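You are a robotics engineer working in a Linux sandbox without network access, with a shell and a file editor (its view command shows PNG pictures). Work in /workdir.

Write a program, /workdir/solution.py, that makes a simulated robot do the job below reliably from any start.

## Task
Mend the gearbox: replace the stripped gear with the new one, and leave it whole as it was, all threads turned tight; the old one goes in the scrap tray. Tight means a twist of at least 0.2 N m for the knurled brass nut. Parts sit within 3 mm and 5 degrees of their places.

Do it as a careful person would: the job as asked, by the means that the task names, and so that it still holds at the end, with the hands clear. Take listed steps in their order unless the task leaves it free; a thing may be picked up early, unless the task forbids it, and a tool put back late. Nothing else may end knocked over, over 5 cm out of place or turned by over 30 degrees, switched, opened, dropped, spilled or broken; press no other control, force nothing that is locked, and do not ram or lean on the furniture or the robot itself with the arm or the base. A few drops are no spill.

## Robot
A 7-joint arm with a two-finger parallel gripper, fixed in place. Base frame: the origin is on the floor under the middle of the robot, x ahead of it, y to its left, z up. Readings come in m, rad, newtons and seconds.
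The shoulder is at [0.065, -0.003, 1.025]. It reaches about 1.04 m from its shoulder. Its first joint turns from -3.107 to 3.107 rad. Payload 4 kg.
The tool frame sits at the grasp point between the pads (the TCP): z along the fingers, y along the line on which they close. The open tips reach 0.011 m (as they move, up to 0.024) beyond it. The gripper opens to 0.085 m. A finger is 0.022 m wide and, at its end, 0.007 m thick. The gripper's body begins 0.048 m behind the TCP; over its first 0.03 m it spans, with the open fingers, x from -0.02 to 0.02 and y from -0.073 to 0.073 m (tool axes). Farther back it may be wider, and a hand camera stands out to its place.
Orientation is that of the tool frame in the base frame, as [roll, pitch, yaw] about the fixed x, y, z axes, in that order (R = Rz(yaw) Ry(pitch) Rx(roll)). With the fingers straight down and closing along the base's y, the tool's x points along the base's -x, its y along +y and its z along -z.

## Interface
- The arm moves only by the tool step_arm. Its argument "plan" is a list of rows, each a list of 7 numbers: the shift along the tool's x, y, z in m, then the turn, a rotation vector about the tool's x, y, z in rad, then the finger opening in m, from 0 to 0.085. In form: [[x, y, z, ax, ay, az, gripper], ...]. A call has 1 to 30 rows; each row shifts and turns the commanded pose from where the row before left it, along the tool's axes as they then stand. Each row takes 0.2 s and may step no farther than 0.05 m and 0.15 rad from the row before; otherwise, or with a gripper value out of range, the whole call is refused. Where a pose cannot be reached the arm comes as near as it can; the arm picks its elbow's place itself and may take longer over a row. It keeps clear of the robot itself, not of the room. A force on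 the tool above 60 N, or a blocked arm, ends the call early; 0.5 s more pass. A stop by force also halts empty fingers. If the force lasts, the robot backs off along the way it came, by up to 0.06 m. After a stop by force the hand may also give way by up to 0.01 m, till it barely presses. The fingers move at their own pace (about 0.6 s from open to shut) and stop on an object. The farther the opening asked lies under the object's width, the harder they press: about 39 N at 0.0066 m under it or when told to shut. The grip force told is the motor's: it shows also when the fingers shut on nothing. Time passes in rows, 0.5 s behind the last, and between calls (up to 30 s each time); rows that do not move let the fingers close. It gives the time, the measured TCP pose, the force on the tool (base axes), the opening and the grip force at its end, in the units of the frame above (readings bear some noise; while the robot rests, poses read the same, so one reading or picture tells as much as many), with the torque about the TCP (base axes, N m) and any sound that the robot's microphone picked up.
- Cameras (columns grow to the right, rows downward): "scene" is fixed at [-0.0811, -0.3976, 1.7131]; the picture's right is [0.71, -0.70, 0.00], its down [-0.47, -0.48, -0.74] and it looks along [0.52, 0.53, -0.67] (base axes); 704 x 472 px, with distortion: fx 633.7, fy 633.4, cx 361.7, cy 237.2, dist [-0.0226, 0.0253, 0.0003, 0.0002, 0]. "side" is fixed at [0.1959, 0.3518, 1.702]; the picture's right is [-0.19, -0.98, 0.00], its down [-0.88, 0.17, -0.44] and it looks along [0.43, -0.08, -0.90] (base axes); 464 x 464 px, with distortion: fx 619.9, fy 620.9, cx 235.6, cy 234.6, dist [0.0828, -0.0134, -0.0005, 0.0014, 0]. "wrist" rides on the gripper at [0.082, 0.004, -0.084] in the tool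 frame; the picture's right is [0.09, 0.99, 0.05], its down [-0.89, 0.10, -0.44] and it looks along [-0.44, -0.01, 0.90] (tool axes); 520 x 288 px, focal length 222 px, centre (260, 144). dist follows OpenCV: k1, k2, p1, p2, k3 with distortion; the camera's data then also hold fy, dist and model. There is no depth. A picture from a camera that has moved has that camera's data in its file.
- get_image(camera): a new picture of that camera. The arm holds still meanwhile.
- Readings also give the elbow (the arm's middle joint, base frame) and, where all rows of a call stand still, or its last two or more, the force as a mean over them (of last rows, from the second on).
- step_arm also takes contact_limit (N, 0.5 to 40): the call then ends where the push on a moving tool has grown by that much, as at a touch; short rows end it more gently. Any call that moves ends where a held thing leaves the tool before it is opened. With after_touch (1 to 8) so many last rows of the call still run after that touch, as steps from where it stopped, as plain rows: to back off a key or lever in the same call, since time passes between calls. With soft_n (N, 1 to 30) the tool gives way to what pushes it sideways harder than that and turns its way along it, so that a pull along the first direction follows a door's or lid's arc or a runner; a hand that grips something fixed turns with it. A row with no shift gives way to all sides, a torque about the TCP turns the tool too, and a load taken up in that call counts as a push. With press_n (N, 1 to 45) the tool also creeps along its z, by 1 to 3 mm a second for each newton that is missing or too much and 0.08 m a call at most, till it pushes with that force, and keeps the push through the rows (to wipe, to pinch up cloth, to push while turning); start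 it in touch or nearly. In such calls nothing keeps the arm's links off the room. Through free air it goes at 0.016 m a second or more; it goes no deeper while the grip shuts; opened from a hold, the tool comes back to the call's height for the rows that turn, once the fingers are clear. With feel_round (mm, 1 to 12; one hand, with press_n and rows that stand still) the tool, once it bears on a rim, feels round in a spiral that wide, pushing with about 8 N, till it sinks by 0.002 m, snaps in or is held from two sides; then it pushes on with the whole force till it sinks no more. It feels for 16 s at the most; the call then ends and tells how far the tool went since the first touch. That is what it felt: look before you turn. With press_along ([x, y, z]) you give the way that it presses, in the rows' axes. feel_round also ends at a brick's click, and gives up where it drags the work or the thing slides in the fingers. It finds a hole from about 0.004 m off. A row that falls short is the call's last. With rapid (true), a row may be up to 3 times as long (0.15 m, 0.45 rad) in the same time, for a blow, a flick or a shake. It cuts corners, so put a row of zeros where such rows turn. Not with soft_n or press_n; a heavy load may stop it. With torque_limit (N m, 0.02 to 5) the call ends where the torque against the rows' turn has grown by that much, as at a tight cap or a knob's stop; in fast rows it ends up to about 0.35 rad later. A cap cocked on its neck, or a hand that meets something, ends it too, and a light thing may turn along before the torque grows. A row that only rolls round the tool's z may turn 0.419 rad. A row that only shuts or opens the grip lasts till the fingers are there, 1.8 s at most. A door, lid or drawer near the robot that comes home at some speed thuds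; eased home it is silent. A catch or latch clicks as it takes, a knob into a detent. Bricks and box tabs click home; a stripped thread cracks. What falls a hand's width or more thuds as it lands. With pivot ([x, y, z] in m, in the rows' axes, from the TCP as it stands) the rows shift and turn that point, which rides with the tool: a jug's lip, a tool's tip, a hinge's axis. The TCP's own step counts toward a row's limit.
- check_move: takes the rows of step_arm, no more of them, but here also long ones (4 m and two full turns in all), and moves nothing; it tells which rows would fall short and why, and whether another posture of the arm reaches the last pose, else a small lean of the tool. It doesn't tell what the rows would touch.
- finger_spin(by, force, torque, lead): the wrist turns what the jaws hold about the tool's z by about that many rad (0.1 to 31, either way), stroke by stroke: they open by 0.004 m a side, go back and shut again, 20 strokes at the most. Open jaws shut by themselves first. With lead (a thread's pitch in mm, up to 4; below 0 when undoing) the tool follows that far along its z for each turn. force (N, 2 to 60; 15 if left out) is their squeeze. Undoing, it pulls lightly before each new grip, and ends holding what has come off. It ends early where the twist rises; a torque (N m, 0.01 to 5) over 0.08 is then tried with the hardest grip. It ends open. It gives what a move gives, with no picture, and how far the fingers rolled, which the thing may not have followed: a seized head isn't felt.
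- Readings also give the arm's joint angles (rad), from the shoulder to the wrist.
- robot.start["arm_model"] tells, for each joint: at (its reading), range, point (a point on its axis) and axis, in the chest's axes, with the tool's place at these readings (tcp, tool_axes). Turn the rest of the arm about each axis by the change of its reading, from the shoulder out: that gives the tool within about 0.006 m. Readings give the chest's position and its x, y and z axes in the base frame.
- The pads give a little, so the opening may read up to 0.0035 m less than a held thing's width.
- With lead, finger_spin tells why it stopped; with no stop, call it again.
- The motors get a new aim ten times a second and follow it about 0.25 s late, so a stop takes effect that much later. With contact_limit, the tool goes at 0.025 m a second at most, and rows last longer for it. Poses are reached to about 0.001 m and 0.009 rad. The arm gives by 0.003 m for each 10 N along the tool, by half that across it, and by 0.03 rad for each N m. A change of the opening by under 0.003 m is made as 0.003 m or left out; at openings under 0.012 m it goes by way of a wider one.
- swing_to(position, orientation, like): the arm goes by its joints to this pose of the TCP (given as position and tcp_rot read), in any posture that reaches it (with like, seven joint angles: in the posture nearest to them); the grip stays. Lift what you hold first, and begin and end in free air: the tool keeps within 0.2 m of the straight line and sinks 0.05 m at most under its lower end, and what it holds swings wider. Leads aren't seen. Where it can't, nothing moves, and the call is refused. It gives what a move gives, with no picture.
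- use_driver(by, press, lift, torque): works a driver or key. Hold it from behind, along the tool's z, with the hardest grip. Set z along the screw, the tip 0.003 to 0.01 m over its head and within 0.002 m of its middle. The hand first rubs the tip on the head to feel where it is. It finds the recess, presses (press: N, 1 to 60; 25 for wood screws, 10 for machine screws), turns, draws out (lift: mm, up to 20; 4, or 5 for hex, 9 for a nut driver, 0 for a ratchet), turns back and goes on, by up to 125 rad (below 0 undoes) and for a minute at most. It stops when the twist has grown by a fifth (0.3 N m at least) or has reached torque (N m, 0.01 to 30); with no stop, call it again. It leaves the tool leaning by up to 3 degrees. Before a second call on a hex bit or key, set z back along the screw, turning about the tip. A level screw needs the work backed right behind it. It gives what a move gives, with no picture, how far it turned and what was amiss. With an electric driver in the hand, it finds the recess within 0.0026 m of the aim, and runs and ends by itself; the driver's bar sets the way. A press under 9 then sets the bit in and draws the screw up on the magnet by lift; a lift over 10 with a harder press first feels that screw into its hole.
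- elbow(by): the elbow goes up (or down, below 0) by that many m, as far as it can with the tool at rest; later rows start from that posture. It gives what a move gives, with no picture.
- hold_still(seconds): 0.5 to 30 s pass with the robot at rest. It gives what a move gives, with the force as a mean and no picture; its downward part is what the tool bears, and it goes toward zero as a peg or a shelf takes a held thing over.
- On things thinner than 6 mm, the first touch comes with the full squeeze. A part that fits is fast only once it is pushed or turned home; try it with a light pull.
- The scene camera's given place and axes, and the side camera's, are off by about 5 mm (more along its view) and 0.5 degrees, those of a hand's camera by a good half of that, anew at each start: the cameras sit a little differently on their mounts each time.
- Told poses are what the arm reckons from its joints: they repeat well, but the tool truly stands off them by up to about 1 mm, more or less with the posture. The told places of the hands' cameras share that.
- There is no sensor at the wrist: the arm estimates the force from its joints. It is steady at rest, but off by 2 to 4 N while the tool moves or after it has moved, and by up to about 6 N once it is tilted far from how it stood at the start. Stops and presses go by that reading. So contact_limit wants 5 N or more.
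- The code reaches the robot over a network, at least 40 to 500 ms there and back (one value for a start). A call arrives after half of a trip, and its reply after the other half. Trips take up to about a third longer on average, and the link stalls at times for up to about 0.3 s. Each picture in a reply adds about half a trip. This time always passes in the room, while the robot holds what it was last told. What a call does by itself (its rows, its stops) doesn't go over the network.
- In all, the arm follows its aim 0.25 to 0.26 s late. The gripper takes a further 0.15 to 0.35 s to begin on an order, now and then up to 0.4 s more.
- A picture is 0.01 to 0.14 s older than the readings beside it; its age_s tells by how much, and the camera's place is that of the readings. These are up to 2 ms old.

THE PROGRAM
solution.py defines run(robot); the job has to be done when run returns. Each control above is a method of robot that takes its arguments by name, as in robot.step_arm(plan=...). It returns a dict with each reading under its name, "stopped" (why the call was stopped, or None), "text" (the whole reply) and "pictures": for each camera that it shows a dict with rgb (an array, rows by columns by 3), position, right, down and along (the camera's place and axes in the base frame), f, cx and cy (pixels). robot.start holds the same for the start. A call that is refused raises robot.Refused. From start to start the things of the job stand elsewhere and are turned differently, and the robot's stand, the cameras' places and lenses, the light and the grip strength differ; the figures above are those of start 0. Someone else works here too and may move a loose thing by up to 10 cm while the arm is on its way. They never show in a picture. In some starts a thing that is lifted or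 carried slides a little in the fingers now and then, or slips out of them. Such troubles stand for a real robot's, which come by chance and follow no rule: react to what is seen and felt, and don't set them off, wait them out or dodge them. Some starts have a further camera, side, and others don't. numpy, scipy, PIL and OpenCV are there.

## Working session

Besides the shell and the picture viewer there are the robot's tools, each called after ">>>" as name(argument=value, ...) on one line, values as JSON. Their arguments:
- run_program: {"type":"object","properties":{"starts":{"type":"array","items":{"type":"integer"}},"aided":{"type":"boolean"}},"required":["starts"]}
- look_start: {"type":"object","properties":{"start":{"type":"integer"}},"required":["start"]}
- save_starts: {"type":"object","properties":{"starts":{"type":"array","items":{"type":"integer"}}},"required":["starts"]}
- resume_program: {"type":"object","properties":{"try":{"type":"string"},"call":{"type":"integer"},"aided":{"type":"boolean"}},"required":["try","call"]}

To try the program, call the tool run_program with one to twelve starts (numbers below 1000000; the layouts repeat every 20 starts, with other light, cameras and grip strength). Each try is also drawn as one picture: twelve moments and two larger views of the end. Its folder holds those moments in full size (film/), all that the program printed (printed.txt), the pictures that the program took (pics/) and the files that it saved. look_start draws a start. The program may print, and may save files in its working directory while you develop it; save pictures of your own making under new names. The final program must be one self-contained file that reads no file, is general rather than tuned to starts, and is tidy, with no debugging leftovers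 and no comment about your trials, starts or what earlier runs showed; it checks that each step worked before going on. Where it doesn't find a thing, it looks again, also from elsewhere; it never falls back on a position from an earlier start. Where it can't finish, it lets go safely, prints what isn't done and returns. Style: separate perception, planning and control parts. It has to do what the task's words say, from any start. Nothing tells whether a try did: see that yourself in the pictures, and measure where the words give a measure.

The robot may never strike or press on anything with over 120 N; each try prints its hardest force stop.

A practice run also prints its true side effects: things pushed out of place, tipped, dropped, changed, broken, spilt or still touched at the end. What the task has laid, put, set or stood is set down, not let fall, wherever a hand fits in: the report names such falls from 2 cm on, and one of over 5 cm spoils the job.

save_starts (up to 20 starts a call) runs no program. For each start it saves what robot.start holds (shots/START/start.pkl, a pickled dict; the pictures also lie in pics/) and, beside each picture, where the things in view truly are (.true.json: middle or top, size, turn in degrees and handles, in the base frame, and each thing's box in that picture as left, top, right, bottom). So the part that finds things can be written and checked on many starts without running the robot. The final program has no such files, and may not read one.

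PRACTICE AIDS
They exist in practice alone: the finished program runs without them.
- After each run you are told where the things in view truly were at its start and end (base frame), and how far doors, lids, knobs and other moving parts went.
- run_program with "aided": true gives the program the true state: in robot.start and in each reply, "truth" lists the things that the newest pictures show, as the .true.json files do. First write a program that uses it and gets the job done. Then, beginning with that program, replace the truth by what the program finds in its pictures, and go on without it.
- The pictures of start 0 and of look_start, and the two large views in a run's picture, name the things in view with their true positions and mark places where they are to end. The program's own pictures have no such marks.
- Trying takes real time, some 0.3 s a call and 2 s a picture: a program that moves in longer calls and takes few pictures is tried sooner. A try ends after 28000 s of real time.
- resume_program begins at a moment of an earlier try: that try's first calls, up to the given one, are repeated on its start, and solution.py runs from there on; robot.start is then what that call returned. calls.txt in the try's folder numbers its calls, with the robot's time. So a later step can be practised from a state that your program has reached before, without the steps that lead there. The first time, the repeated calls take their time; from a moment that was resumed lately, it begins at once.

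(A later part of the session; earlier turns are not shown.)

```bash
cd /workdir && ls dev dev/src && wc -l dev/src/*.py && cat dev/build.sh && cat dev/src/10_geometry.py dev/src/12_parts.py
```

```text
dev:
aided.py
arm0.py
build.sh
cal.pkl
data.py
debug.py
lib0.py
mont.py
show.py
spy.py
src
src.py
t1.py
t_box.py
t_cal.py
t_col.py
t_dims.py
t_find.py
t_find2.py
t_mask.py
t_plan.py
t_rect.py
t_zoom.py

dev/src:
10_geometry.py
12_parts.py
20_pictures.py
22_finding.py
24_bench.py
30_planning.py
40_control.py
50_job.py
  186 dev/src/10_geometry.py
   99 dev/src/12_parts.py
  148 dev/src/20_pictures.py
  252 dev/src/22_finding.py
  155 dev/src/24_bench.py
  286 dev/src/30_planning.py
  149 dev/src/40_control.py
  363 dev/src/50_job.py
 1638 total
#!/bin/sh
# build.sh [dev [extra files]]
cd /workdir/dev
if [ "$1" = dev ]; then shift; cat src/*.py debug.py spy.py "$@" > ../solution.py; else cat src/*.py > ../solution.py; fi
python3 -c "exec(open('/workdir/solution.py').read())" && wc -l ../solution.py
"""Mend the gearbox: swap its stripped middle gear for the new one and close it up again.

The file has five parts: geometry, perception, planning, control and the job itself.
Lengths are in metres, angles in radians and places in the robot's base frame.
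"""
from contextlib import suppress
from copy import copy
from dataclasses import dataclass, field, replace
from itertools import product

import cv2
import numpy as np
from scipy import ndimage
from scipy.spatial.transform import Rotation

# ======================================================================================
# Geometry: frames, and the shapes of the parts at unit scale
# ======================================================================================

UP = np.array([0.0, 0.0, 1.0])


def turn(rotation_vector):
    return cv2.Rodrigues(np.asarray(rotation_vector, float))[0]


def turn_between(start, end):
    """The rotation vector that takes one set of axes to another."""
    return Rotation.from_matrix(end @ start.T).as_rotvec()


def wrap(angle, period=2 * np.pi):
    return (angle + period / 2) % period - period / 2


def unit(vector):
    return vector / np.maximum(np.linalg.norm(vector, axis=-1, keepdims=True), 1e-12)


def heading(angle):
    return np.array([np.cos(angle), np.sin(angle), 0.0])


def bearing(vector):
    return float(np.arctan2(vector[1], vector[0]))


def at_height(point, z):
    return np.array([point[0], point[1], z])


def apart(a, b):
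    """Distance between two points as seen from above."""
    return float(np.hypot(a[0] - b[0], a[1] - b[1]))


def arc(start, end):
    """The shortest rotation vector that takes one direction to another."""
    axis = np.cross(start, end)
    return unit(axis) * np.arctan2(np.linalg.norm(axis), start @ end)


def circle(radius, count=32, centre=(0.0, 0.0)):
    angles = np.arange(count) * 2 * np.pi / count
    return np.column_stack([np.cos(angles), np.sin(angles)]) * radius + centre


def oblong(x0, x1, half_width):
    return np.array([[x0, -half_width], [x1, -half_width], [x1, half_width], [x0, half_width]])


def rounded_square(half_side, radius):
    corner = circle(radius, 8) @ turn(np.pi / 8 * UP)[:2, :2]
    return corner + np.sign(corner) * (half_side - corner.max())


def raised(flat, z):
    return np.column_stack([flat, np.full(len(flat), z)])


def grid(*steps):
    return np.stack(np.meshgrid(*steps, indexing="ij"), axis=-1)


@dataclass(frozen=True)
class Frame:
    """The place, attitude and scale of a thing."""
    origin: np.ndarray
    axes: np.ndarray = field(default_factory=lambda: np.eye(3))
    scale: float = 1.0

    def to_world(self, points):
        return self.scale * np.asarray(points, float) @ self.axes.T + self.origin

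    def to_local(self, points):
        return (np.asarray(points, float) - self.origin) @ self.axes / self.scale

    def nudged(self, change):
        """Shifted by change[:3] and turned about its origin by change[3:6]."""
        return Frame(self.origin + change[:3], turn(change[3:6]) @ self.axes, self.scale)

    def shifted(self, by):
        return replace(self, origin=self.origin + by)

    def raised_to(self, z):
        return replace(self, origin=at_height(self.origin, max(z, self.origin[2])))

    def carrying(self, local):
        """Where a frame that is given in this one stands."""
        return Frame(self.origin + self.axes @ local.origin, self.axes @ local.axes, local.scale)

    def within(self, outer):
        """This frame as it is seen from another one."""
        return Frame((self.origin - outer.origin) @ outer.axes, outer.axes.T @ self.axes, self.scale)

    @property
    def inverse(self):
        return Frame(np.zeros(3)).within(self)

    @property
    def yaw(self):
        return bearing(self.axes[:, 0])

    @property
    def tilt(self):
        return float(np.arccos(np.clip(self.axes[2, 2], -1, 1)))


class Shape:
    """A body of upright convex prisms, kept as points along its edges."""

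    def __init__(self, spacing=0.003):
        self.spacing = spacing
        self.edges = np.zeros((0, 4, 3))  # point, tangent and the normals of the two faces
        self.rounded = np.zeros(0, bool)  # such an edge shows only as an outline
        self.solids = []  # each prism's planes
        self.hulls = []  # each prism's corners

    @property
    def corners(self):
        return np.vstack(self.hulls)

    def _edge(self, start, end, face_a, face_b, rounded=False):
        count = max(1, round(np.linalg.norm(end - start) / self.spacing))
        rows = [[start + (end - start) * (k + 0.5) / count, unit(end - start), face_a, face_b]
                for k in range(count)]
        self.edges = np.concatenate([self.edges, rows])
        self.rounded = np.concatenate([self.rounded, [rounded] * count])

    def prism(self, outline, z0, z1, foot=True, top=True):
        low, high = raised(outline, z0), raised(outline, z1)
        walls = unit(np.cross(np.roll(low, -1, axis=0) - low, UP))
        for k, wall in enumerate(walls):
            following = (k + 1) % len(walls)
            if top:
                self._edge(high[k], high[following], UP, wall)
                self._edge(low[k], high[k], walls[k - 1], wall, rounded=True)
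            if foot:
                self._edge(low[k], low[following], -UP, wall)
        offsets = np.concatenate([np.sum(walls * low, axis=1), [z1, -z0]])
        self.solids.append((np.vstack([walls, UP, -UP]), offsets - 1e-4))
        self.hulls.append(np.vstack([low, high]))
        return self

    def marking(self, outline, z, facing=1):
        """A closed line in a level face, such as the mouth of a bore."""
        points = raised(outline, z)
        for start, end in zip(points, np.roll(points, -1, axis=0)):
            self._edge(start, end, facing * UP, facing * UP)
        return self

    def seen_from(self, eye):
        """Points and tangents of the edges that show from a place in the body's frame."""
        rays = eye - self.edges[:, 0]
        facing = np.einsum("nk,nfk->nf", unit(rays), self.edges[:, 2:])
        shown = np.where(self.rounded, facing[:, 0] * facing[:, 1] < 0, facing.max(axis=1) > 0.12)
        points, tangents, rays = self.edges[shown, 0], self.edges[shown, 1], rays[shown]
        clear = np.ones(len(points), bool)
        for normals, offsets in self.solids:
            rate = rays @ normals.T + 1e-12
            reach = (offsets - points @ normals.T) / rate
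            enters = np.where(rate < 0, reach, 0).max(axis=1)
            clear &= enters >= np.where(rate > 0, reach, 1).min(axis=1)
        return points[clear], tangents[clear]


@dataclass(frozen=True)
class Hold:
    """A place on a part's z axis where the pads can take it."""
    height: float
    width: float
    closing: int = None  # the part's axis along which the fingers close; None for any diameter
    floor: float = -np.inf  # the fingers have to stay above this height on the part


@dataclass(frozen=True, eq=False)
class Part:
    """A loose thing. Its frame sits in the middle of its main body."""
    name: str
    shape: Shape
    half: tuple  # half the main body's length, width and height
    hue: float  # from 0 for red to 1 for yellow; None for white
    period: float = 0.0  # the turn after which it looks the same; 0 if it is round
    holds: tuple = ()
    seat: tuple = None  # its place in the gearbox's frame


TEETH = 24
GEAR_ROOT = circle(0.0214, 36)
GEAR_SHAPE = (Shape().prism(GEAR_ROOT, -0.0044, 0.0044, foot=False, top=False)
              .marking(GEAR_ROOT, 0.0044).marking(GEAR_ROOT, -0.0044, -1)
              .prism(circle(0.0095, 16), 0.0044, 0.0153, foot=False)
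              .marking(circle(0.005, 20), 0.0153).marking(circle(0.005, 20), -0.0044, -1))
GEAR_HOLDS = (Hold(0.010, 0.019, floor=0.0044), Hold(0.0, 0.048))
NUT_SHAPE = (Shape().prism(circle(0.01225), -0.0046, 0.0046)
             .prism(circle(0.006, 16), -0.0098, -0.0046, top=False)
             .marking(circle(0.0031, 16), 0.0046).marking(circle(0.0031, 16), -0.0098, -1))
BRIDGE_SHAPE = Shape(0.004).prism(oblong(-0.061, 0.061, 0.0105), -0.005, 0.005)
for hole, face in product((-0.0505, 0.0076, 0.0505), (1, -1)):
    BRIDGE_SHAPE.marking(circle(0.0034, 12, (hole, 0)), 0.005 * face, face)
TRAY_FLOOR = -0.007
TRAY_SHAPE = (Shape(0.005).marking(rounded_square(0.048, 0.011), 0.011)
              .marking(rounded_square(0.0445, 0.008), 0.011)
              .prism(oblong(-0.046, 0.046, 0.046), -0.011, TRAY_FLOOR, foot=False, top=False))
for quarter in range(4):
    TRAY_SHAPE.prism(oblong(0.044, 0.048, 0.046) @ turn(quarter * np.pi / 2 * UP)[:2, :2],
                     -0.011, 0.011, foot=False, top=False)

NEW_GEAR = Part("new gear", GEAR_SHAPE, (0.0245, 0.0245, 0.0044), hue=None,
                holds=GEAR_HOLDS, seat=(0, 0, -0.0262))
OLD_GEAR = replace(NEW_GEAR, name="stripped gear", hue=0.66)
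NUT = Part("brass nut", NUT_SHAPE, (0.0125, 0.0125, 0.0046), hue=0.66,
           holds=(Hold(0.0, 0.0245),), seat=(0, 0, 0.0098))
BRIDGE = Part("bearing bridge", BRIDGE_SHAPE, (0.061, 0.0105, 0.005), hue=0.41, period=2 * np.pi,
              holds=(Hold(0.0, 0.021, closing=1), Hold(0.0, 0.010, closing=2)),
              seat=(-0.0076, 0, -0.005))
TRAY = Part("scrap tray", TRAY_SHAPE, (0.048, 0.048, 0.011), hue=0.04, period=np.pi / 2)

# The gearbox's frame sits on the stud, level with the bridge's top; x points to the output gear.
TABLE_LEVEL, PLATE_LEVEL, THREAD_TOP, STUD_TIP = -0.0623, -0.0322, 0.006, 0.012
PLATE_OUTLINE = oblong(-0.0713, 0.0771, 0.0387)
PLATE = Shape().marking(PLATE_OUTLINE, PLATE_LEVEL)
CLOSED_GEARBOX = (Shape(0.007).marking(PLATE_OUTLINE, PLATE_LEVEL)
                  .prism(oblong(-0.0686, 0.0534, 0.0105), -0.010, 0)
                  .prism(circle(0.01225), 0.0058, 0.015)
                  .marking(circle(0.0034, 10, (0.0429, 0)), 0)
                  .marking(circle(0.0034, 10, (-0.0581, 0)), 0))
HOUSING = (Shape(1).prism(PLATE_OUTLINE, TABLE_LEVEL, PLATE_LEVEL)
           .prism(oblong(-0.090, 0.096, 0.012), TABLE_LEVEL, -0.054)  # lugs
           .prism(oblong(-0.047, -0.024, 0.044) + (0, 0.044), TABLE_LEVEL, -0.034)  # motor
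           .prism(circle(0.014, 12, (-0.0351, 0)), PLATE_LEVEL, -0.022)  # pinion
           .prism(circle(0.021, 12, (0.0429, 0)), PLATE_LEVEL, -0.022)  # output gear
           .prism(circle(0.009, 12, (0.0429, 0)), PLATE_LEVEL, -0.011)
           .prism(circle(0.004, 8, (0.0429, 0)), PLATE_LEVEL, 0)  # posts
           .prism(circle(0.005, 8, (-0.0581, 0)), PLATE_LEVEL, 0)
           .prism(circle(0.004, 8), PLATE_LEVEL, STUD_TIP))

FINGERS_DOWN = np.diag([-1.0, 1.0, -1.0])
WIDE_OPEN = 0.085
PAD_HALF_WIDTH = 0.011


def attitude(yaw, lean=(0, 0, 0)):
    """The tool's axes: fingers down, turned by yaw and then leant by a rotation vector."""
    return turn(lean) @ turn(yaw * UP) @ FINGERS_DOWN


def tip_reach(opening):
    """How far the fingertips stand beyond the TCP."""
    return 0.0241 - 0.0131 * (max(opening, 0) / WIDE_OPEN) ** 2.4


def finger_blocks(opening):
    """The fingers and their links in the tool's frame, as blocks of 2 x 2 x 2 corners."""
    tip, inner = tip_reach(opening), opening / 2
    sections = [(tip, PAD_HALF_WIDTH, inner, inner + 0.007),
                (tip - 0.012, PAD_HALF_WIDTH, inner, inner + 0.009),
                (tip - 0.038, 0.012, inner, inner + 0.018),
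                (tip - 0.045, 0.020, inner, inner + 0.031),
                (-0.075, 0.020, 0.005, 0.073)]
    return [np.array([[[(x, side * y, z) for x in (-half, half)] for y in span]
                      for z, half, *span in pair])
            for pair in zip(sections, sections[1:]) for side in (1, -1)]
```

```bash
cd /workdir && cat dev/src/20_pictures.py dev/src/22_finding.py
```

```text
# ======================================================================================
# Perception: pictures, and fitting shapes to their edges
# ======================================================================================

def sample(image, pixels, interpolation=cv2.INTER_LINEAR):
    """Image values at an array of (column, row) places."""
    flat = np.clip(pixels, -5, 5000).reshape(-1, 2).astype(np.float32)
    padded = np.pad(flat, ((0, -len(flat) % 1024 or 1024), (0, 0))).reshape(-1, 1024, 2)
    values = cv2.remap(image, padded, None, interpolation, borderMode=cv2.BORDER_REPLICATE)
    values = values.reshape(-1, *image.shape[2:])[:len(flat)]
    return values.reshape(pixels.shape[:-1] + image.shape[2:])


class Picture:
    """A camera frame, with corrections for the camera's mount (in its axes) and colour cast."""

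    def __init__(self, data, mount, balance):
        rgb = (np.asarray(data["rgb"])[..., :3] * balance).astype(np.float32)
        self.rgb = cv2.GaussianBlur(rgb, (0, 0), 0.6)
        axes = np.column_stack([data["right"], data["down"], data["along"]])
        self.told = Frame(np.array(data["position"], float), Rotation.from_matrix(axes).as_matrix())
        self.focal = np.array([data["f"], data.get("fy", data["f"])], float)
        self.centre = np.array([data["cx"], data["cy"]], float) - 0.5
        self.distortion = np.array(data.get("dist", []), float)
        self.usable = np.zeros(self.rgb.shape[:2], np.float32)
        self.usable[2:-2, 2:-2] = 1
        self.remount(mount)

        # Edge direction as a doubled angle, weighted by how plain the edge is.
        across = cv2.Sobel(self.rgb, cv2.CV_32F, 1, 0, scale=1 / 8)
        down = cv2.Sobel(self.rgb, cv2.CV_32F, 0, 1, scale=1 / 8)
        xx, yy, xy = (np.sum(v, axis=2) for v in (across * across, down * down, across * down))
        self.light = cv2.GaussianBlur(self.rgb.mean(axis=2), (0, 0), 2.5)
        self.usual_light = float(np.median(self.light))
        grain = float(np.sqrt(np.percentile(xx + yy, 35)))
        faint = 0.05 * self.light + 1.5 * grain + 0.3
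        self.edges = np.dstack([xx - yy, 2 * xy]) / (xx + yy + faint ** 2)[..., None]

    def remount(self, mount):
        self.eye = self.told.to_world(mount[:3])
        self.axes = self.told.axes @ turn(mount[3:])

    def project(self, points):
        local = (points - self.eye) @ self.axes
        flat = local[..., :2] / np.maximum(local[..., 2:], 1e-3)
        if self.distortion.size >= 5:
            k1, k2, p1, p2, k3 = self.distortion[:5]
            x, y = np.moveaxis(np.clip(flat, -0.9, 0.9), -1, 0)
            r2 = x * x + y * y
            skew = np.stack([2 * p1 * x * y + p2 * (r2 + 2 * x * x),
                             2 * p2 * x * y + p1 * (r2 + 2 * y * y)], axis=-1)
            flat = flat * (1 + r2 * (k1 + r2 * (k2 + r2 * k3)))[..., None] + skew
        return flat * self.focal + self.centre

    def hide(self, points):
        """Leave out the part of the picture that a convex body covers."""
        pixels = np.clip(self.project(points), -3000, 3000).astype(np.int32)
        cv2.fillConvexPoly(self.usable, cv2.convexHull(pixels), 0)

    def shows(self, pixels):
        return sample(self.usable, pixels, cv2.INTER_NEAREST) > 0.5

    def colours(self, points):
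        return sample(self.rgb, self.project(points))

    def outline(self, shape, frame):
        """A shape's visible edges: their points in its frame, pixels and pixel normals."""
        points, tangents = shape.seen_from(frame.to_local(self.eye))
        pixels = self.project(frame.to_world(points))
        along = unit(self.project(frame.to_world(points + 1e-4 * tangents)) - pixels)
        return points, pixels, np.column_stack([along[:, 1], -along[:, 0]])

    def agreement(self, pixels, normals):
        """From -1 to 1: how well the picture's edges run with the given ones."""
        x, y = normals[..., 0], normals[..., 1]
        found = sample(self.edges, pixels)
        return (found[..., 0] * (x * x - y * y) + found[..., 1] * 2 * x * y) * self.shows(pixels)

    def slid(self, pixels, normals, reach):
        """An outline moved as a whole, by up to so many pixels, to where it agrees best."""
        steps = np.arange(-reach, reach + 1)
        tried = pixels + grid(steps, steps).reshape(-1, 1, 2)
        return tried[self.agreement(tried, normals).sum(axis=1).argmax()]

    def nearest_edges(self, pixels, normals, reach):
        """The edge found along each normal within so many pixels, and its weight."""
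        offsets = np.arange(-reach - 0.75, reach + 0.8, 0.25)
        lines = pixels[:, None] + offsets[:, None] * normals[:, None]
        beside = (normals[:, ::-1] * [0.7, -0.7])[:, None]
        profile = sum(sample(self.rgb, lines + k * beside, cv2.INTER_CUBIC) for k in (-1, 0, 1)) / 3
        slope = np.linalg.norm(profile[:, 4:] - profile[:, :-4], axis=2)
        slope = ndimage.gaussian_filter1d(slope, 1.2, axis=1, mode="nearest")
        before, here, after, offsets = slope[:, :-2], slope[:, 1:-1], slope[:, 2:], offsets[3:-3]
        merit = np.sqrt(here) * np.exp(-0.8 * (offsets / reach) ** 2) * (here > np.maximum(before, after))
        best = np.arange(len(pixels)), merit.argmax(axis=1)
        bend = np.maximum(2 * here[best] - before[best] - after[best], 1e-6)
        shift = offsets[best[1]] + 0.125 * np.clip((after[best] - before[best]) / bend, -1, 1)
        found = pixels + shift[:, None] * normals
        return found, np.clip(self.agreement(found, normals), 0, 1) * (merit[best] > 0)


def fit_edges(pictures, arrange, spread, reaches=(3, 2, 2, 1.5), slide=0):
    """Find the numbers at which shapes lie on the pictures' edges.

    arrange(numbers) lists (shape, frame) pairs; spread tells how far from zero each
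    number is likely to be. With slide, whole outlines may lie that many pixels off.
    """
    spread = np.asarray(spread, float)
    free = np.flatnonzero(spread)
    numbers = np.zeros(len(spread))
    for reach in reaches:
        matches, weights = [], []
        for index, (shape, frame) in enumerate(arrange(numbers)):
            for picture in pictures:
                points, pixels, normals = picture.outline(shape, frame)
                pixels = picture.slid(pixels, normals, slide)
                found, weight = picture.nearest_edges(pixels, normals, reach)
                matches.append((picture, index, points, normals, found))
                weights.append(weight)

        def misses(trial):
            frames = [frame for _, frame in arrange(trial)]
            return np.concatenate([
                np.sum((picture.project(frames[index].to_world(points)) - found) * normals, axis=1)
                for picture, index, points, normals, found in matches])

        miss = misses(numbers)
        slopes = np.column_stack([(misses(numbers + 1e-3 * row) - miss) * 1e3
                                  for row in np.diag(spread)[free]])
        step = np.zeros(len(free))
        for _ in range(8):
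            weight = np.concatenate(weights) / (1 + ((miss + slopes @ step) / (0.3 * reach)) ** 2)
            normal = slopes.T @ (slopes * weight[:, None]) + np.eye(len(free))
            step = -np.linalg.solve(normal, slopes.T @ (weight * miss) + numbers[free] / spread[free])
        numbers[free] += step * spread[free]
    return numbers


def edge_score(pictures, shape, frame):
    """From -1 to 1: how much of a shape's outline the pictures bear out."""
    total = count = 0.0
    for picture in pictures:
        _, pixels, normals = picture.outline(shape, frame)
        total += picture.agreement(pixels, normals).sum()
        count += max(picture.shows(pixels).sum(), 0.7 * len(pixels))
    return total / max(count, 1)


# ======================================================================================
# Perception: finding the parts
# ======================================================================================

# Ratings from which a match counts: where it was expected, anywhere, and beyond doubt.
LIKELY, FOUND, CERTAIN = 0.42, 0.5, 0.68


def tint(part, picture, rgb):
    """How much like a part's colour some of a picture's colours are."""
    red, green, blue = np.moveaxis(rgb, -1, 0)
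    warmth = (red - blue) / (red + blue + 10)
    if part.hue is None:
        brightness = np.log((green + 5) / (picture.usual_light + 5))
        return np.clip(0.6 + brightness / 1.5, 0, 1) * np.clip((0.21 - warmth) / 0.1, 0, 1)
    hue = (green - blue) / np.maximum(red - blue, 1)
    alike = np.clip((warmth - 0.08) / 0.2, 0, 1) * np.exp(-((hue - part.hue) / 0.27) ** 2)
    return np.maximum(alike, 0.8 * (red > 243) * (part is NUT))  # brass glints white


def tint_image(part, picture):
    image = tint(part, picture, picture.rgb).astype(np.float32)
    if part.hue is None:  # white in shadow is like the mat in light, but for its sharp borders
        green = picture.rgb[..., 1] + 5
        image *= np.clip(np.log(green / cv2.erode(green, np.ones((15, 15)))) / 0.5 - 0.4, 0, 1)
    return image


def tooth_ripple(picture, place):
    """From 0 to 1: how plainly the light ripples, once for each tooth, round a gear's rim."""
    pixels = picture.project(place.to_world(raised(circle(0.0225, 8 * TEETH), 0.002)))
    light = np.log(sample(picture.rgb, pixels) + 5)
    ripple = np.tanh((light - ndimage.uniform_filter1d(light, 8, axis=0, mode="wrap")) / 0.03)
    spectrum = np.fft.fft(ripple * picture.shows(pixels)[:, None], axis=0, norm="forward")
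    return np.abs(spectrum[TEETH]).max() * np.pi / 2


def rating(part, pictures, place):
    """How well a part at that place explains the pictures, by its edges and its colour."""
    face = place.to_world(raised(circle(0.6) * part.half[:2], 0))
    tints = np.concatenate([tint(part, picture, picture.colours(face))
                            [picture.shows(picture.project(face))] for picture in pictures])
    colour = np.clip(tints.mean() / 0.35, 0, 1) if tints.size else 0.8
    score = edge_score(pictures, part.shape, place)
    if part.shape is GEAR_SHAPE:
        score += 0.7 * max(np.mean([tooth_ripple(picture, place) for picture in pictures]) - 0.25, 0)
    return score * colour


def colour_spots(part, pictures, middle, radius, levels, count):
    """The places where a patch of the part's colour and size stands out, best first."""
    length, width, height = part.half
    cell = max(width / 6, radius / 130)
    steps = np.arange(-radius, radius, cell)
    stretch = np.array([length - width, 0])
    rim = circle(1, 8)
    inside = np.linspace(-1, 1, 5)[:, None] * stretch
    around = rim * (1.5 * width + 0.004) + np.sign(rim.round(6)) * stretch
    tints = [tint_image(part, picture) for picture in pictures]

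    def probe(image, offset, yaw):
        cells = np.round(turn(yaw * UP)[:2, :2] @ offset / cell).astype(int)
        return np.roll(image, -cells, axis=(0, 1))

    spots = []
    for level in levels:
        points = grid(middle[0] + steps, middle[1] + steps, [level + height])[:, :, 0]
        pixels = [picture.project(points) for picture in pictures]
        shown = np.array([picture.shows(at) for picture, at in zip(pictures, pixels)])
        views = shown.sum(axis=0)
        seen = sum(shown * [sample(*pair) for pair in zip(tints, pixels)]) / (views + 0.3)
        seen = cv2.GaussianBlur(seen.astype(np.float32), (0, 0), 0.5 * width / cell)
        for yaw in np.arange(0, np.pi, np.pi / 16) if stretch.any() else [0.0]:
            core = np.mean([probe(seen, offset, yaw) for offset in inside], axis=0)
            merit = np.mean([np.sqrt(np.clip(core - probe(seen, offset, yaw), 0, 1))
                             for offset in around], axis=0)
            merit *= views >= min(2, len(pictures))
            peaks = np.argwhere((merit == cv2.dilate(merit, np.ones((9, 9)))) & (merit > 0.25))
            spots += [(merit[i, j], points[i, j] - height * UP, yaw) for i, j in peaks]
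    chosen = []
    for _, point, yaw in sorted(spots, key=lambda spot: -spot[0]):
        if len(chosen) < count and all(apart(point, other.origin) > length for other in chosen):
            chosen.append(Frame(point, turn(yaw * UP)))
    return chosen


def best_shift(shape, pictures, place, shifts):
    """The agreement and the place, out of many shifted ones, at which an outline agrees best."""
    agreement, count = np.zeros(len(shifts)), 1
    for picture in pictures:
        points, pixels, normals = picture.outline(shape, place)
        moved = picture.project(place.to_world(points) + 1e-3 * np.eye(3)[:, None])
        tried = pixels + np.tensordot(shifts, (moved - pixels) * 1e3, axes=1)
        agreement += picture.agreement(tried, normals).sum(axis=1)
        count += len(pixels)
    return agreement.max() / count, place.shifted(shifts[agreement.argmax()])


def shifts_within(sideways, upward=0.0, count=15):
    across = np.linspace(-sideways, sideways, count)
    return grid(across, across, np.arange(-upward, upward + 1e-6, 0.003)).reshape(-1, 3)


def refined(part, pictures, place, free=True):
    """A place fitted to the edges; if it is not free, it keeps its height and tilt."""
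    spread = [0.004, 0.004, 0.004 * free, 0.15 * free, 0.15 * free, 0.1, 0.04 * (part is TRAY)]

    def arrange(change):
        return [(part.shape, replace(place.nudged(change), scale=place.scale + change[6]))]

    return arrange(fit_edges(pictures, arrange, spread))[0][1]


def lying_on(part, place, level):
    return place.shifted((level - place.to_world(part.shape.corners)[:, 2].min()) * UP)


def ways_to_lie(part, spot, tumbled):
    """Attitudes to try for a part at a spot of its colour."""
    if part is TRAY:
        return [turn(yaw * UP) for yaw in np.arange(0, part.period, 0.06)]
    if part is BRIDGE:
        yaws = np.add.outer([0, np.pi], np.linspace(-0.12, 0.12, 7)).ravel()
        leans = [(0, 0)] + [(0, np.pi / 2), (0.25, 0), (-0.25, 0), (0.5, 0), (-0.5, 0)] * tumbled
        return [Rotation.from_euler("ZYX", [spot.yaw + yaw, *lean]).as_matrix()
                for yaw, lean in product(yaws, leans)]
    tilted = product(np.radians([35, 62, 90, 118, 145]), np.arange(12) * np.pi / 6)
    return [turn(tilt * heading(side))
            for tilt, side in [(0, 0), (np.pi, 0)] + list(tilted) * tumbled]


def showing(pictures, place):
    return [picture for picture in pictures if picture.shows(picture.project(place.origin))]


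def best_match(part, pictures, middle, radius, bench, tumbled):
    """The rating and place of a part that lies flat on the table, or anyhow if it has tumbled."""
    scale = bench.gearbox.scale
    rest = lying_on(part, Frame(middle, scale=scale), bench.table).origin[2]
    levels = rest + np.arange(0, 0.075 if tumbled else 0.001, 0.008)
    shifts = shifts_within(min(0.6 * part.half[0], 0.013), 0.009 * tumbled, 21)
    twins = [place for other, place in bench.places.items()
             if other is not part and other.shape is part.shape]
    matches = [(0.0, None)]
    for spot in colour_spots(part, pictures, middle, radius, levels, 4 if tumbled else 10):
        views = showing(pictures, spot)
        if not views or any(apart(spot.origin, twin.origin) < 0.02 for twin in twins):
            continue
        guesses = [Frame(spot.origin, axes, scale) for axes in ways_to_lie(part, spot, tumbled)]
        if not tumbled:
            guesses = [lying_on(part, guess, bench.table) for guess in guesses]
        tried = [best_shift(part.shape, views, guess, shifts) for guess in guesses]
        for _, guess in sorted(tried, key=lambda pair: -pair[0])[:5 if tumbled else 2]:
            place = refined(part, views, guess, free=tumbled)
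            matches.append((rating(part, views, place), place))
    return max(matches, key=lambda match: match[0])


def locate(part, pictures, middle, radius, bench, fallen=False):
    """Where a part lies within a radius, or None."""
    score, place = best_match(part, pictures, middle, radius, bench, tumbled=False)
    if part is not TRAY and (fallen or score < CERTAIN):
        other_score, other = best_match(part, pictures, middle, radius, bench, tumbled=True)
        if other_score > max(score, FOUND) + 0.06:
            return other
    return place if score > FOUND else None


def on_stud(part, pictures, gearbox):
    """Where a part sits on the stud, at its seat or short of it, or None."""
    seat = seat_of(part, gearbox)
    views = showing(pictures, seat)
    if len(views) < 2:
        return None
    rises = np.arange(0, STUD_TIP - part.seat[2] + 0.012, 0.001)[:, None] * UP
    place = refined(part, views, best_shift(part.shape, views, seat, rises)[1])
    centred = apart(place.origin, seat.origin) < 0.004
    return place if centred and rating(part, views, place) > LIKELY else None


def tracked(part, picture, place):
    """A place made exact by a close picture, or None if the part has left it."""
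    _, guess = best_shift(part.shape, [picture], place, shifts_within(0.005))
    seen = refined(part, [picture], guess, free=False)
    still = apart(seen.origin, place.origin) < 0.003 + 0.04 * part.half[1]
    return seen if still and rating(part, [picture], seen) > LIKELY else None


def shift_in_hand(part, picture, tool, place):
    """How far a held part seems to lie off its place along the pads, or None if it is not seen."""
    along = tool.axes[:, 0]
    _, guess = best_shift(part.shape, [picture], place, np.arange(-0.008, 0.008, 0.0004)[:, None] * along)

    def arrange(change):
        return [(part.shape, guess.shifted(tool.axes[:, :2] @ change))]

    seen = arrange(fit_edges([picture], arrange, [0.002, 0.0005], (2, 1.5)))[0][1]
    return (seen.origin - place.origin) @ along if edge_score([picture], part.shape, seen) > 0.2 else None


def seat_of(part, gearbox):
    return replace(gearbox, origin=gearbox.to_world(part.seat))


def fit_gearbox(pictures, guess, nut_top=None):
    """The closed gearbox's frame, the wrist camera's mount correction and the fit's rating."""
    pictures = [copy(picture) for picture in pictures]

    def placed(change):
        for picture in pictures:
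            picture.remount(change[:6])
        return Frame(guess.origin + change[6:9], turn((guess.yaw + change[9]) * UP),
                     guess.scale + change[10])

    def in_detail(change):
        gearbox = placed(rough + change)
        nut = seat_of(NUT, gearbox)
        slack = change[11] if nut_top is None else nut_top - nut.to_world([0, 0, NUT.half[2]])[2]
        return [(PLATE, gearbox), (BRIDGE.shape, seat_of(BRIDGE, gearbox)),
                (NUT.shape, nut.shifted(slack * UP))]

    spread = [0.003] * 3 + [0.006] * 3 + [0.01] * 3 + [0.05, 0.03, 0.001]
    rough = fit_edges(pictures, lambda change: [(CLOSED_GEARBOX, placed(change))], spread,
                      reaches=(5, 4, 3), slide=14)
    change = rough + fit_edges(pictures, in_detail, spread, (5, 3, 2, 1.5))
    gearbox = placed(change)
    return gearbox, change[:6], edge_score(pictures, CLOSED_GEARBOX, gearbox)


def colour_balance(pictures, gearbox):
    """Gains that make the gearbox's steel plate grey."""
    plate = gearbox.to_world(grid(np.linspace(-0.06, 0.06, 13), [-0.032, 0.032], [PLATE_LEVEL]))
    colours = np.reshape([picture.colours(plate) for picture in pictures], (-1, 3)) + 1
    return np.clip(np.median(colours[:, :1] / colours, axis=0), 0.75, 1.4)


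def find_gearbox(pictures, middle, radius, levels):
    """The closed gearbox's frame, from wrist pictures taken at several places, or None."""
    fits = [(None, None, FOUND)]
    for spot in colour_spots(BRIDGE, pictures, middle, radius, levels, 4):
        views = showing(pictures, spot)
        tried = [best_shift(BRIDGE.shape, views, Frame(spot.origin, turn(yaw * UP)),
                            shifts_within(0.012, 0.012))
                 for yaw in spot.yaw + np.linspace(-0.12, 0.12, 7)]
        bridge = max(tried, key=lambda pair: pair[0])[1]
        for axes in (bridge.axes, turn(np.pi * UP) @ bridge.axes):
            guess = Frame(bridge.origin - axes @ BRIDGE.seat, axes)
            _, guess = best_shift(CLOSED_GEARBOX, views, guess, shifts_within(0.016, 0.021))
            fits.append(fit_gearbox(views, guess))
    return max(fits, key=lambda fit: fit[2])[0]
```

```bash
cd /workdir && cat dev/src/24_bench.py dev/src/40_control.py
```

```text
# ======================================================================================
# Perception: the wrist camera, and what is known of the bench
# ======================================================================================

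def pose_in(reply):
    return Frame(np.array(reply["position"], float),
                 Rotation.from_euler("xyz", reply["tcp_rot"]).as_matrix())


class WristCamera:
    """Takes pictures in which the hand is left out."""

    def __init__(self, robot):
        self.robot = robot
        self.mount, self.balance = np.zeros(6), np.ones(3)
        first = Picture(robot.start["pictures"]["wrist"], self.mount, self.balance)
        self.on_tool = first.told.within(pose_in(robot.start))

    def tool_in(self, picture):
        """The tool's pose when a picture was taken."""
        return picture.told.carrying(self.on_tool.inverse)

    def picture(self, opening):
        data = self.robot.get_image(camera="wrist")["pictures"]["wrist"]
        picture = Picture(data, self.mount, self.balance)
        for block in finger_blocks(opening):
            picture.hide(self.tool_in(picture).to_world(block.reshape(-1, 3)))
        return picture


def disc(radius):
    return cv2.getStructuringElement(cv2.MORPH_ELLIPSE, (2 * radius + 1,) * 2)


def bare_patches(picture):
    """The wide, smooth areas of a picture: nothing stands between them and the camera."""
    fine, coarse = (cv2.GaussianBlur(picture.rgb, (0, 0), sigma) for sigma in (0.9, 2.0))
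    detail = np.linalg.norm(fine - coarse, axis=2)
    rough = detail > 0.015 * picture.light + 2.5 * np.percentile(detail, 40)
    marks = ndimage.label(rough, np.ones((3, 3)))[0]
    rough &= np.bincount(marks.ravel())[marks] >= 8
    smooth = 1 - cv2.morphologyEx(rough.astype(np.uint8), cv2.MORPH_CLOSE, disc(4))
    return ndimage.binary_propagation(cv2.erode(smooth, disc(11), borderValue=0) > 0, mask=smooth > 0)


class Bench:
    """The gearbox, the places of the loose parts, and the space that other things take up."""
    SPAN, CELL, VOXEL, LAYER, TALLEST = 1.2, 0.002, 0.008, 0.01, 0.29

    def __init__(self, gearbox):
        self.gearbox = gearbox
        self.table = gearbox.to_world([0, 0, TABLE_LEVEL])[2]
        self.places = {part: seat_of(part, gearbox) for part in (NUT, BRIDGE, OLD_GEAR)}
        self.corner = gearbox.origin[:2] - self.SPAN / 2
        self.size = round(self.SPAN / self.CELL)
        steps = np.arange(self.VOXEL / 2, self.SPAN, self.VOXEL)
        self.voxels = grid(self.corner[0] + steps, self.corner[1] + steps,
                           self.table + np.arange(0, self.TALLEST, self.LAYER))
        # How often each voxel was seen against something unknown, something known, or bare ground.
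        self.votes = np.zeros((3, *self.voxels.shape[:3]), np.int16)

    def rise_over_seat(self, part):
        return self.places[part].origin[2] - seat_of(part, self.gearbox).origin[2]

    def entry_height(self, part):
        """How far above its seat a part is when its foot meets the stud's tip."""
        return (STUD_TIP - part.seat[2] - part.shape.corners[:, 2].min()) * self.gearbox.scale

    def may_be_on_stud(self, part):
        return part is not TRAY and part in self.places and not self.is_aside(part)

    def is_on_stud(self, part):
        off = self.places[part].within(seat_of(part, self.gearbox))
        return np.hypot(*off.origin[:2]) < 0.004 and off.tilt < 0.5

    def is_seated(self, part):
        off = self.places[part].within(seat_of(part, self.gearbox))
        square = not part.period or max(off.tilt, abs(off.yaw)) < 0.05
        return self.is_on_stud(part) and square and abs(off.origin[2]) < 0.0035

    def is_aside(self, part):
        """Whether a part lies clear of the gearbox's works."""
        x, y, z = self.gearbox.to_local(self.places[part].to_world(part.shape.edges[:, 0])).T
        return not np.any((np.abs(x) < 0.08) & (np.abs(y) < 0.04) & (z > PLATE_LEVEL))

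    def is_in_tray(self, part):
        x, y, z = self.places[TRAY].to_local(self.places[part].origin)
        return max(abs(x), abs(y)) < 0.028 and z < 0.02

    def update(self, part, place, pictures):
        """Take in a part's new place, and whatever else the same pictures show to have changed."""
        self.places[part] = place
        if part is not TRAY and self.is_seated(part):
            self.places[part] = seat_of(part, self.gearbox)
        for other, known in self.places.items():
            views = showing(pictures, known)
            if (other is not part and len(views) > 1 and self.is_aside(other)
                    and rating(other, views, refined(other, views, known)) < LIKELY):
                score, moved = best_match(other, views, known.origin, 0.18, self, tumbled=False)
                self.places[other] = moved if score > CERTAIN else known
        for picture in pictures:
            self.note(picture)

    def solids(self, without=None):
        """The corners of each convex piece of the known things."""
        bodies = [(part.shape, place) for part, place in self.places.items() if part is not without]
        return [place.to_world(hull) for shape, place in bodies + [(HOUSING, self.gearbox)]
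                for hull in shape.hulls]

    def note(self, picture):
        known = np.zeros(picture.usable.shape, np.uint8)
        for corners in self.solids():
            pixels = picture.project(corners)
            if np.abs(pixels).max() < 2000:
                cv2.fillConvexPoly(known, cv2.convexHull(pixels.astype(np.int32)), 1)
        kinds = np.where(cv2.dilate(known, disc(8)), 2, 1 + 2 * bare_patches(picture))
        behind = sample((kinds * picture.usable).astype(np.uint8), picture.project(self.voxels),
                        cv2.INTER_NEAREST)
        self.votes += [behind == kind for kind in (1, 2, 3)]

    def note_obstacle(self, part, place):
        """Remember that a part met something on its way down to the bench."""
        x, y, z = np.moveaxis(place.to_local(self.voxels), -1, 0)
        self.votes[0][(np.abs(x) < part.half[0]) & (np.abs(y) < 0.02) & (z < 0)] = 1000

    def cells(self, points):
        """The indices of the maps' cells under some points."""
        found = np.clip((points[..., :2] - self.corner) // self.CELL, 0, self.size - 1).astype(int)
        return found[..., 0], found[..., 1]

    def _as_cells(self, columns):
        return cv2.resize(columns.astype(np.float32), (self.size,) * 2, interpolation=cv2.INTER_NEAREST)

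    def known_heights(self, without):
        heights = np.full((self.size,) * 2, self.table, np.float32)
        for corners in sorted(self.solids(without), key=lambda solid: solid[:, 2].max()):
            outline = cv2.convexHull(np.column_stack(self.cells(corners)[::-1]).astype(np.int32))
            cv2.fillConvexPoly(heights, outline, float(corners[:, 2].max()))
        return heights

    def other_heights(self):
        """How high the space reaches that the pictures have not shown to be empty."""
        views = self.votes.sum(axis=0)
        taken = np.where(views == 0, 0.15, np.where(self.votes[0] > 0.75 * views, 1.0, -2.5))
        columns = np.pad(taken, ((0, 0), (0, 0), (1, 0))).cumsum(axis=2).argmax(axis=2)
        return self._as_cells(self.table + self.LAYER * ndimage.median_filter(columns, 3))

    def bare_mat(self):
        """The cells of the one stretch of bare mat on which the gearbox stands."""
        unknown, _, bare = self.votes[..., 0]
        patches = ndimage.label(ndimage.binary_opening(bare > unknown))[0]
        near = np.linalg.norm(self.voxels[:, :, 0] - self.gearbox.origin, axis=2) < 0.17
        return self._as_cells(patches == 1 + np.bincount(patches[near], minlength=2)[1:].argmax()) > 0


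# ======================================================================================
# Control: moving the arm and the fingers
# ======================================================================================

TOUCH = 6  # N
TIGHTENING_TWIST = 0.35  # N m, well over the 0.2 that is asked for, as the reading is coarse
THREAD_PITCH = 1.0  # mm


class Mishap(Exception):
    """Something went wrong that another attempt may put right."""


class Unfinished(Exception):
    """A step can't be brought to its end."""


class Arm:
    """Keeps the commanded pose, the measured one and what the fingers hold."""

    def __init__(self, robot, linkage):
        self.robot, self.linkage = robot, linkage
        self.opening = WIDE_OPEN
        self.grasp = None
        self._read(robot.start)
        self.aim = self.pose

    def _read(self, reply):
        self.pose, self.width = pose_in(reply), reply["gripper_width"]
        self.joints = np.array(reply["joint angles"])
        self.stop = reply["stopped"] or ("out of reach" if "out of reach" in reply["text"] else "")

    def _call(self, control, **arguments):
        try:
            self._read(control(**arguments))
        except self.robot.Refused as refusal:
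            raise Mishap(f"a move was refused: {refusal}") from refusal
        self.aim = self.pose

    @property
    def holding(self):
        return (self.grasp is not None and "left the tool" not in self.stop
                and -0.006 < self.width - self.grasp.width < 0.004)

    def _check_grasp(self):
        if self.grasp is not None and not self.holding:
            raise Mishap(f"the {self.grasp.part.name} is not between the pads")

    def _row(self, start, end):
        step = end.within(start)
        return [*step.origin.tolist(), *turn_between(np.eye(3), step.axes).tolist(), float(self.opening)]

    def move(self, goal, step=0.035, **options):
        """Go straight to a pose. Returns False if a touch ended the move before that."""
        way = [self.aim] + self.linkage.between(self.aim, goal, step, roll=0.14)
        for first in range(0, len(way) - 1, 30):
            leg = way[first:first + 31]
            self._call(self.robot.step_arm, plan=[self._row(*pair) for pair in zip(leg, leg[1:])],
                       **options)
            if not self.stop:
                self.aim = leg[-1]
            elif "row's line" in self.stop:
                line = unit(goal.origin - way[0].origin)
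                self.aim = goal.shifted(line * (line @ (self.pose.origin - goal.origin)))
            self._check_grasp()
            if self.stop and "contact_limit" not in options:
                raise Mishap(f"a move was cut short: {self.stop}")
            if self.stop:
                return False
        return True

    def feel_to(self, goal, force=TOUCH):
        return self.move(goal, step=0.003, contact_limit=force)

    def swing(self, goal):
        """Go to a pose by the joints, into the posture with the elbow up."""
        posture = self.linkage.posture(goal)
        if posture is None:
            self.move(goal)
            return
        self._call(self.robot.swing_to, position=goal.origin.tolist(), like=posture.tolist(),
                   orientation=Rotation.from_matrix(goal.axes).as_euler("xyz").tolist())
        self._check_grasp()
        if self.stop:
            raise Mishap(f"a swing was cut short: {self.stop}")
        self.aim = goal

    def cross(self, goal):
        """Go to a pose through free air, and end in the usual posture."""
        waypoints = self.linkage.between(self.aim, goal, step=1.0, roll=0.9)
        if len(waypoints) > 1:
            for waypoint in waypoints:
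                self.swing(self.linkage.pulled_in(waypoint))
            return
        self.move(goal)
        posture = self.linkage.posture(goal)
        if posture is not None and (np.abs(posture - self.joints).max() > 0.15
                                    or np.linalg.norm(self.pose.origin - goal.origin) > 0.001
                                    or np.linalg.norm(turn_between(self.pose.axes, goal.axes)) > 0.012):
            self.swing(goal)

    def set_fingers(self, opening):
        self.opening = opening
        self.move(self.aim)

    def close_on(self, grasp):
        self.grasp = grasp
        self.set_fingers(grasp.tight)

    def let_go(self):
        grasp, self.grasp = self.grasp, None
        self.set_fingers(grasp.loose)

    def feel_round(self):
        """Press the held part down and search sideways until it sinks."""
        self._call(self.robot.step_arm, plan=[self._row(self.aim, self.aim)] * 10,
                   press_n=8, feel_round=3)
        self._check_grasp()

    def start_thread(self):
        """Turn the held nut under a light push. Returns whether it then resists a light pull."""
        self.move(replace(self.aim, axes=turn(-1.3 * UP) @ self.aim.axes), press_n=5)
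        self.aim = start = replace(self.aim, origin=at_height(self.aim.origin, self.pose.origin[2]))
        caught = not self.move(start.shifted(0.0065 * UP), step=0.001, contact_limit=12)
        self.move(start.shifted(0.001 * UP), step=0.002)
        return caught

    def unscrew(self, grasp):
        """Spin a nut off its thread, and keep hold of it."""
        for _ in range(6):
            self._call(self.robot.finger_spin, by=-31.0, force=40, lead=-THREAD_PITCH)
            if self.stop:
                break
        if "come off" not in self.stop:
            self.opening = grasp.loose
            raise Mishap(f"the nut did not come off in the fingers: {self.stop}")
        self.close_on(grasp)

    def tighten(self):
        """Spin the held nut down, and let go of it. Returns whether the full twist was reached."""
        self.opening, self.grasp = self.grasp.loose, None
        for _ in range(6):
            self._call(self.robot.finger_spin, by=31.0, force=20, lead=THREAD_PITCH,
                       torque=TIGHTENING_TWIST)
            if self.stop:
                break
        return "rose to the torque" in self.stop
```

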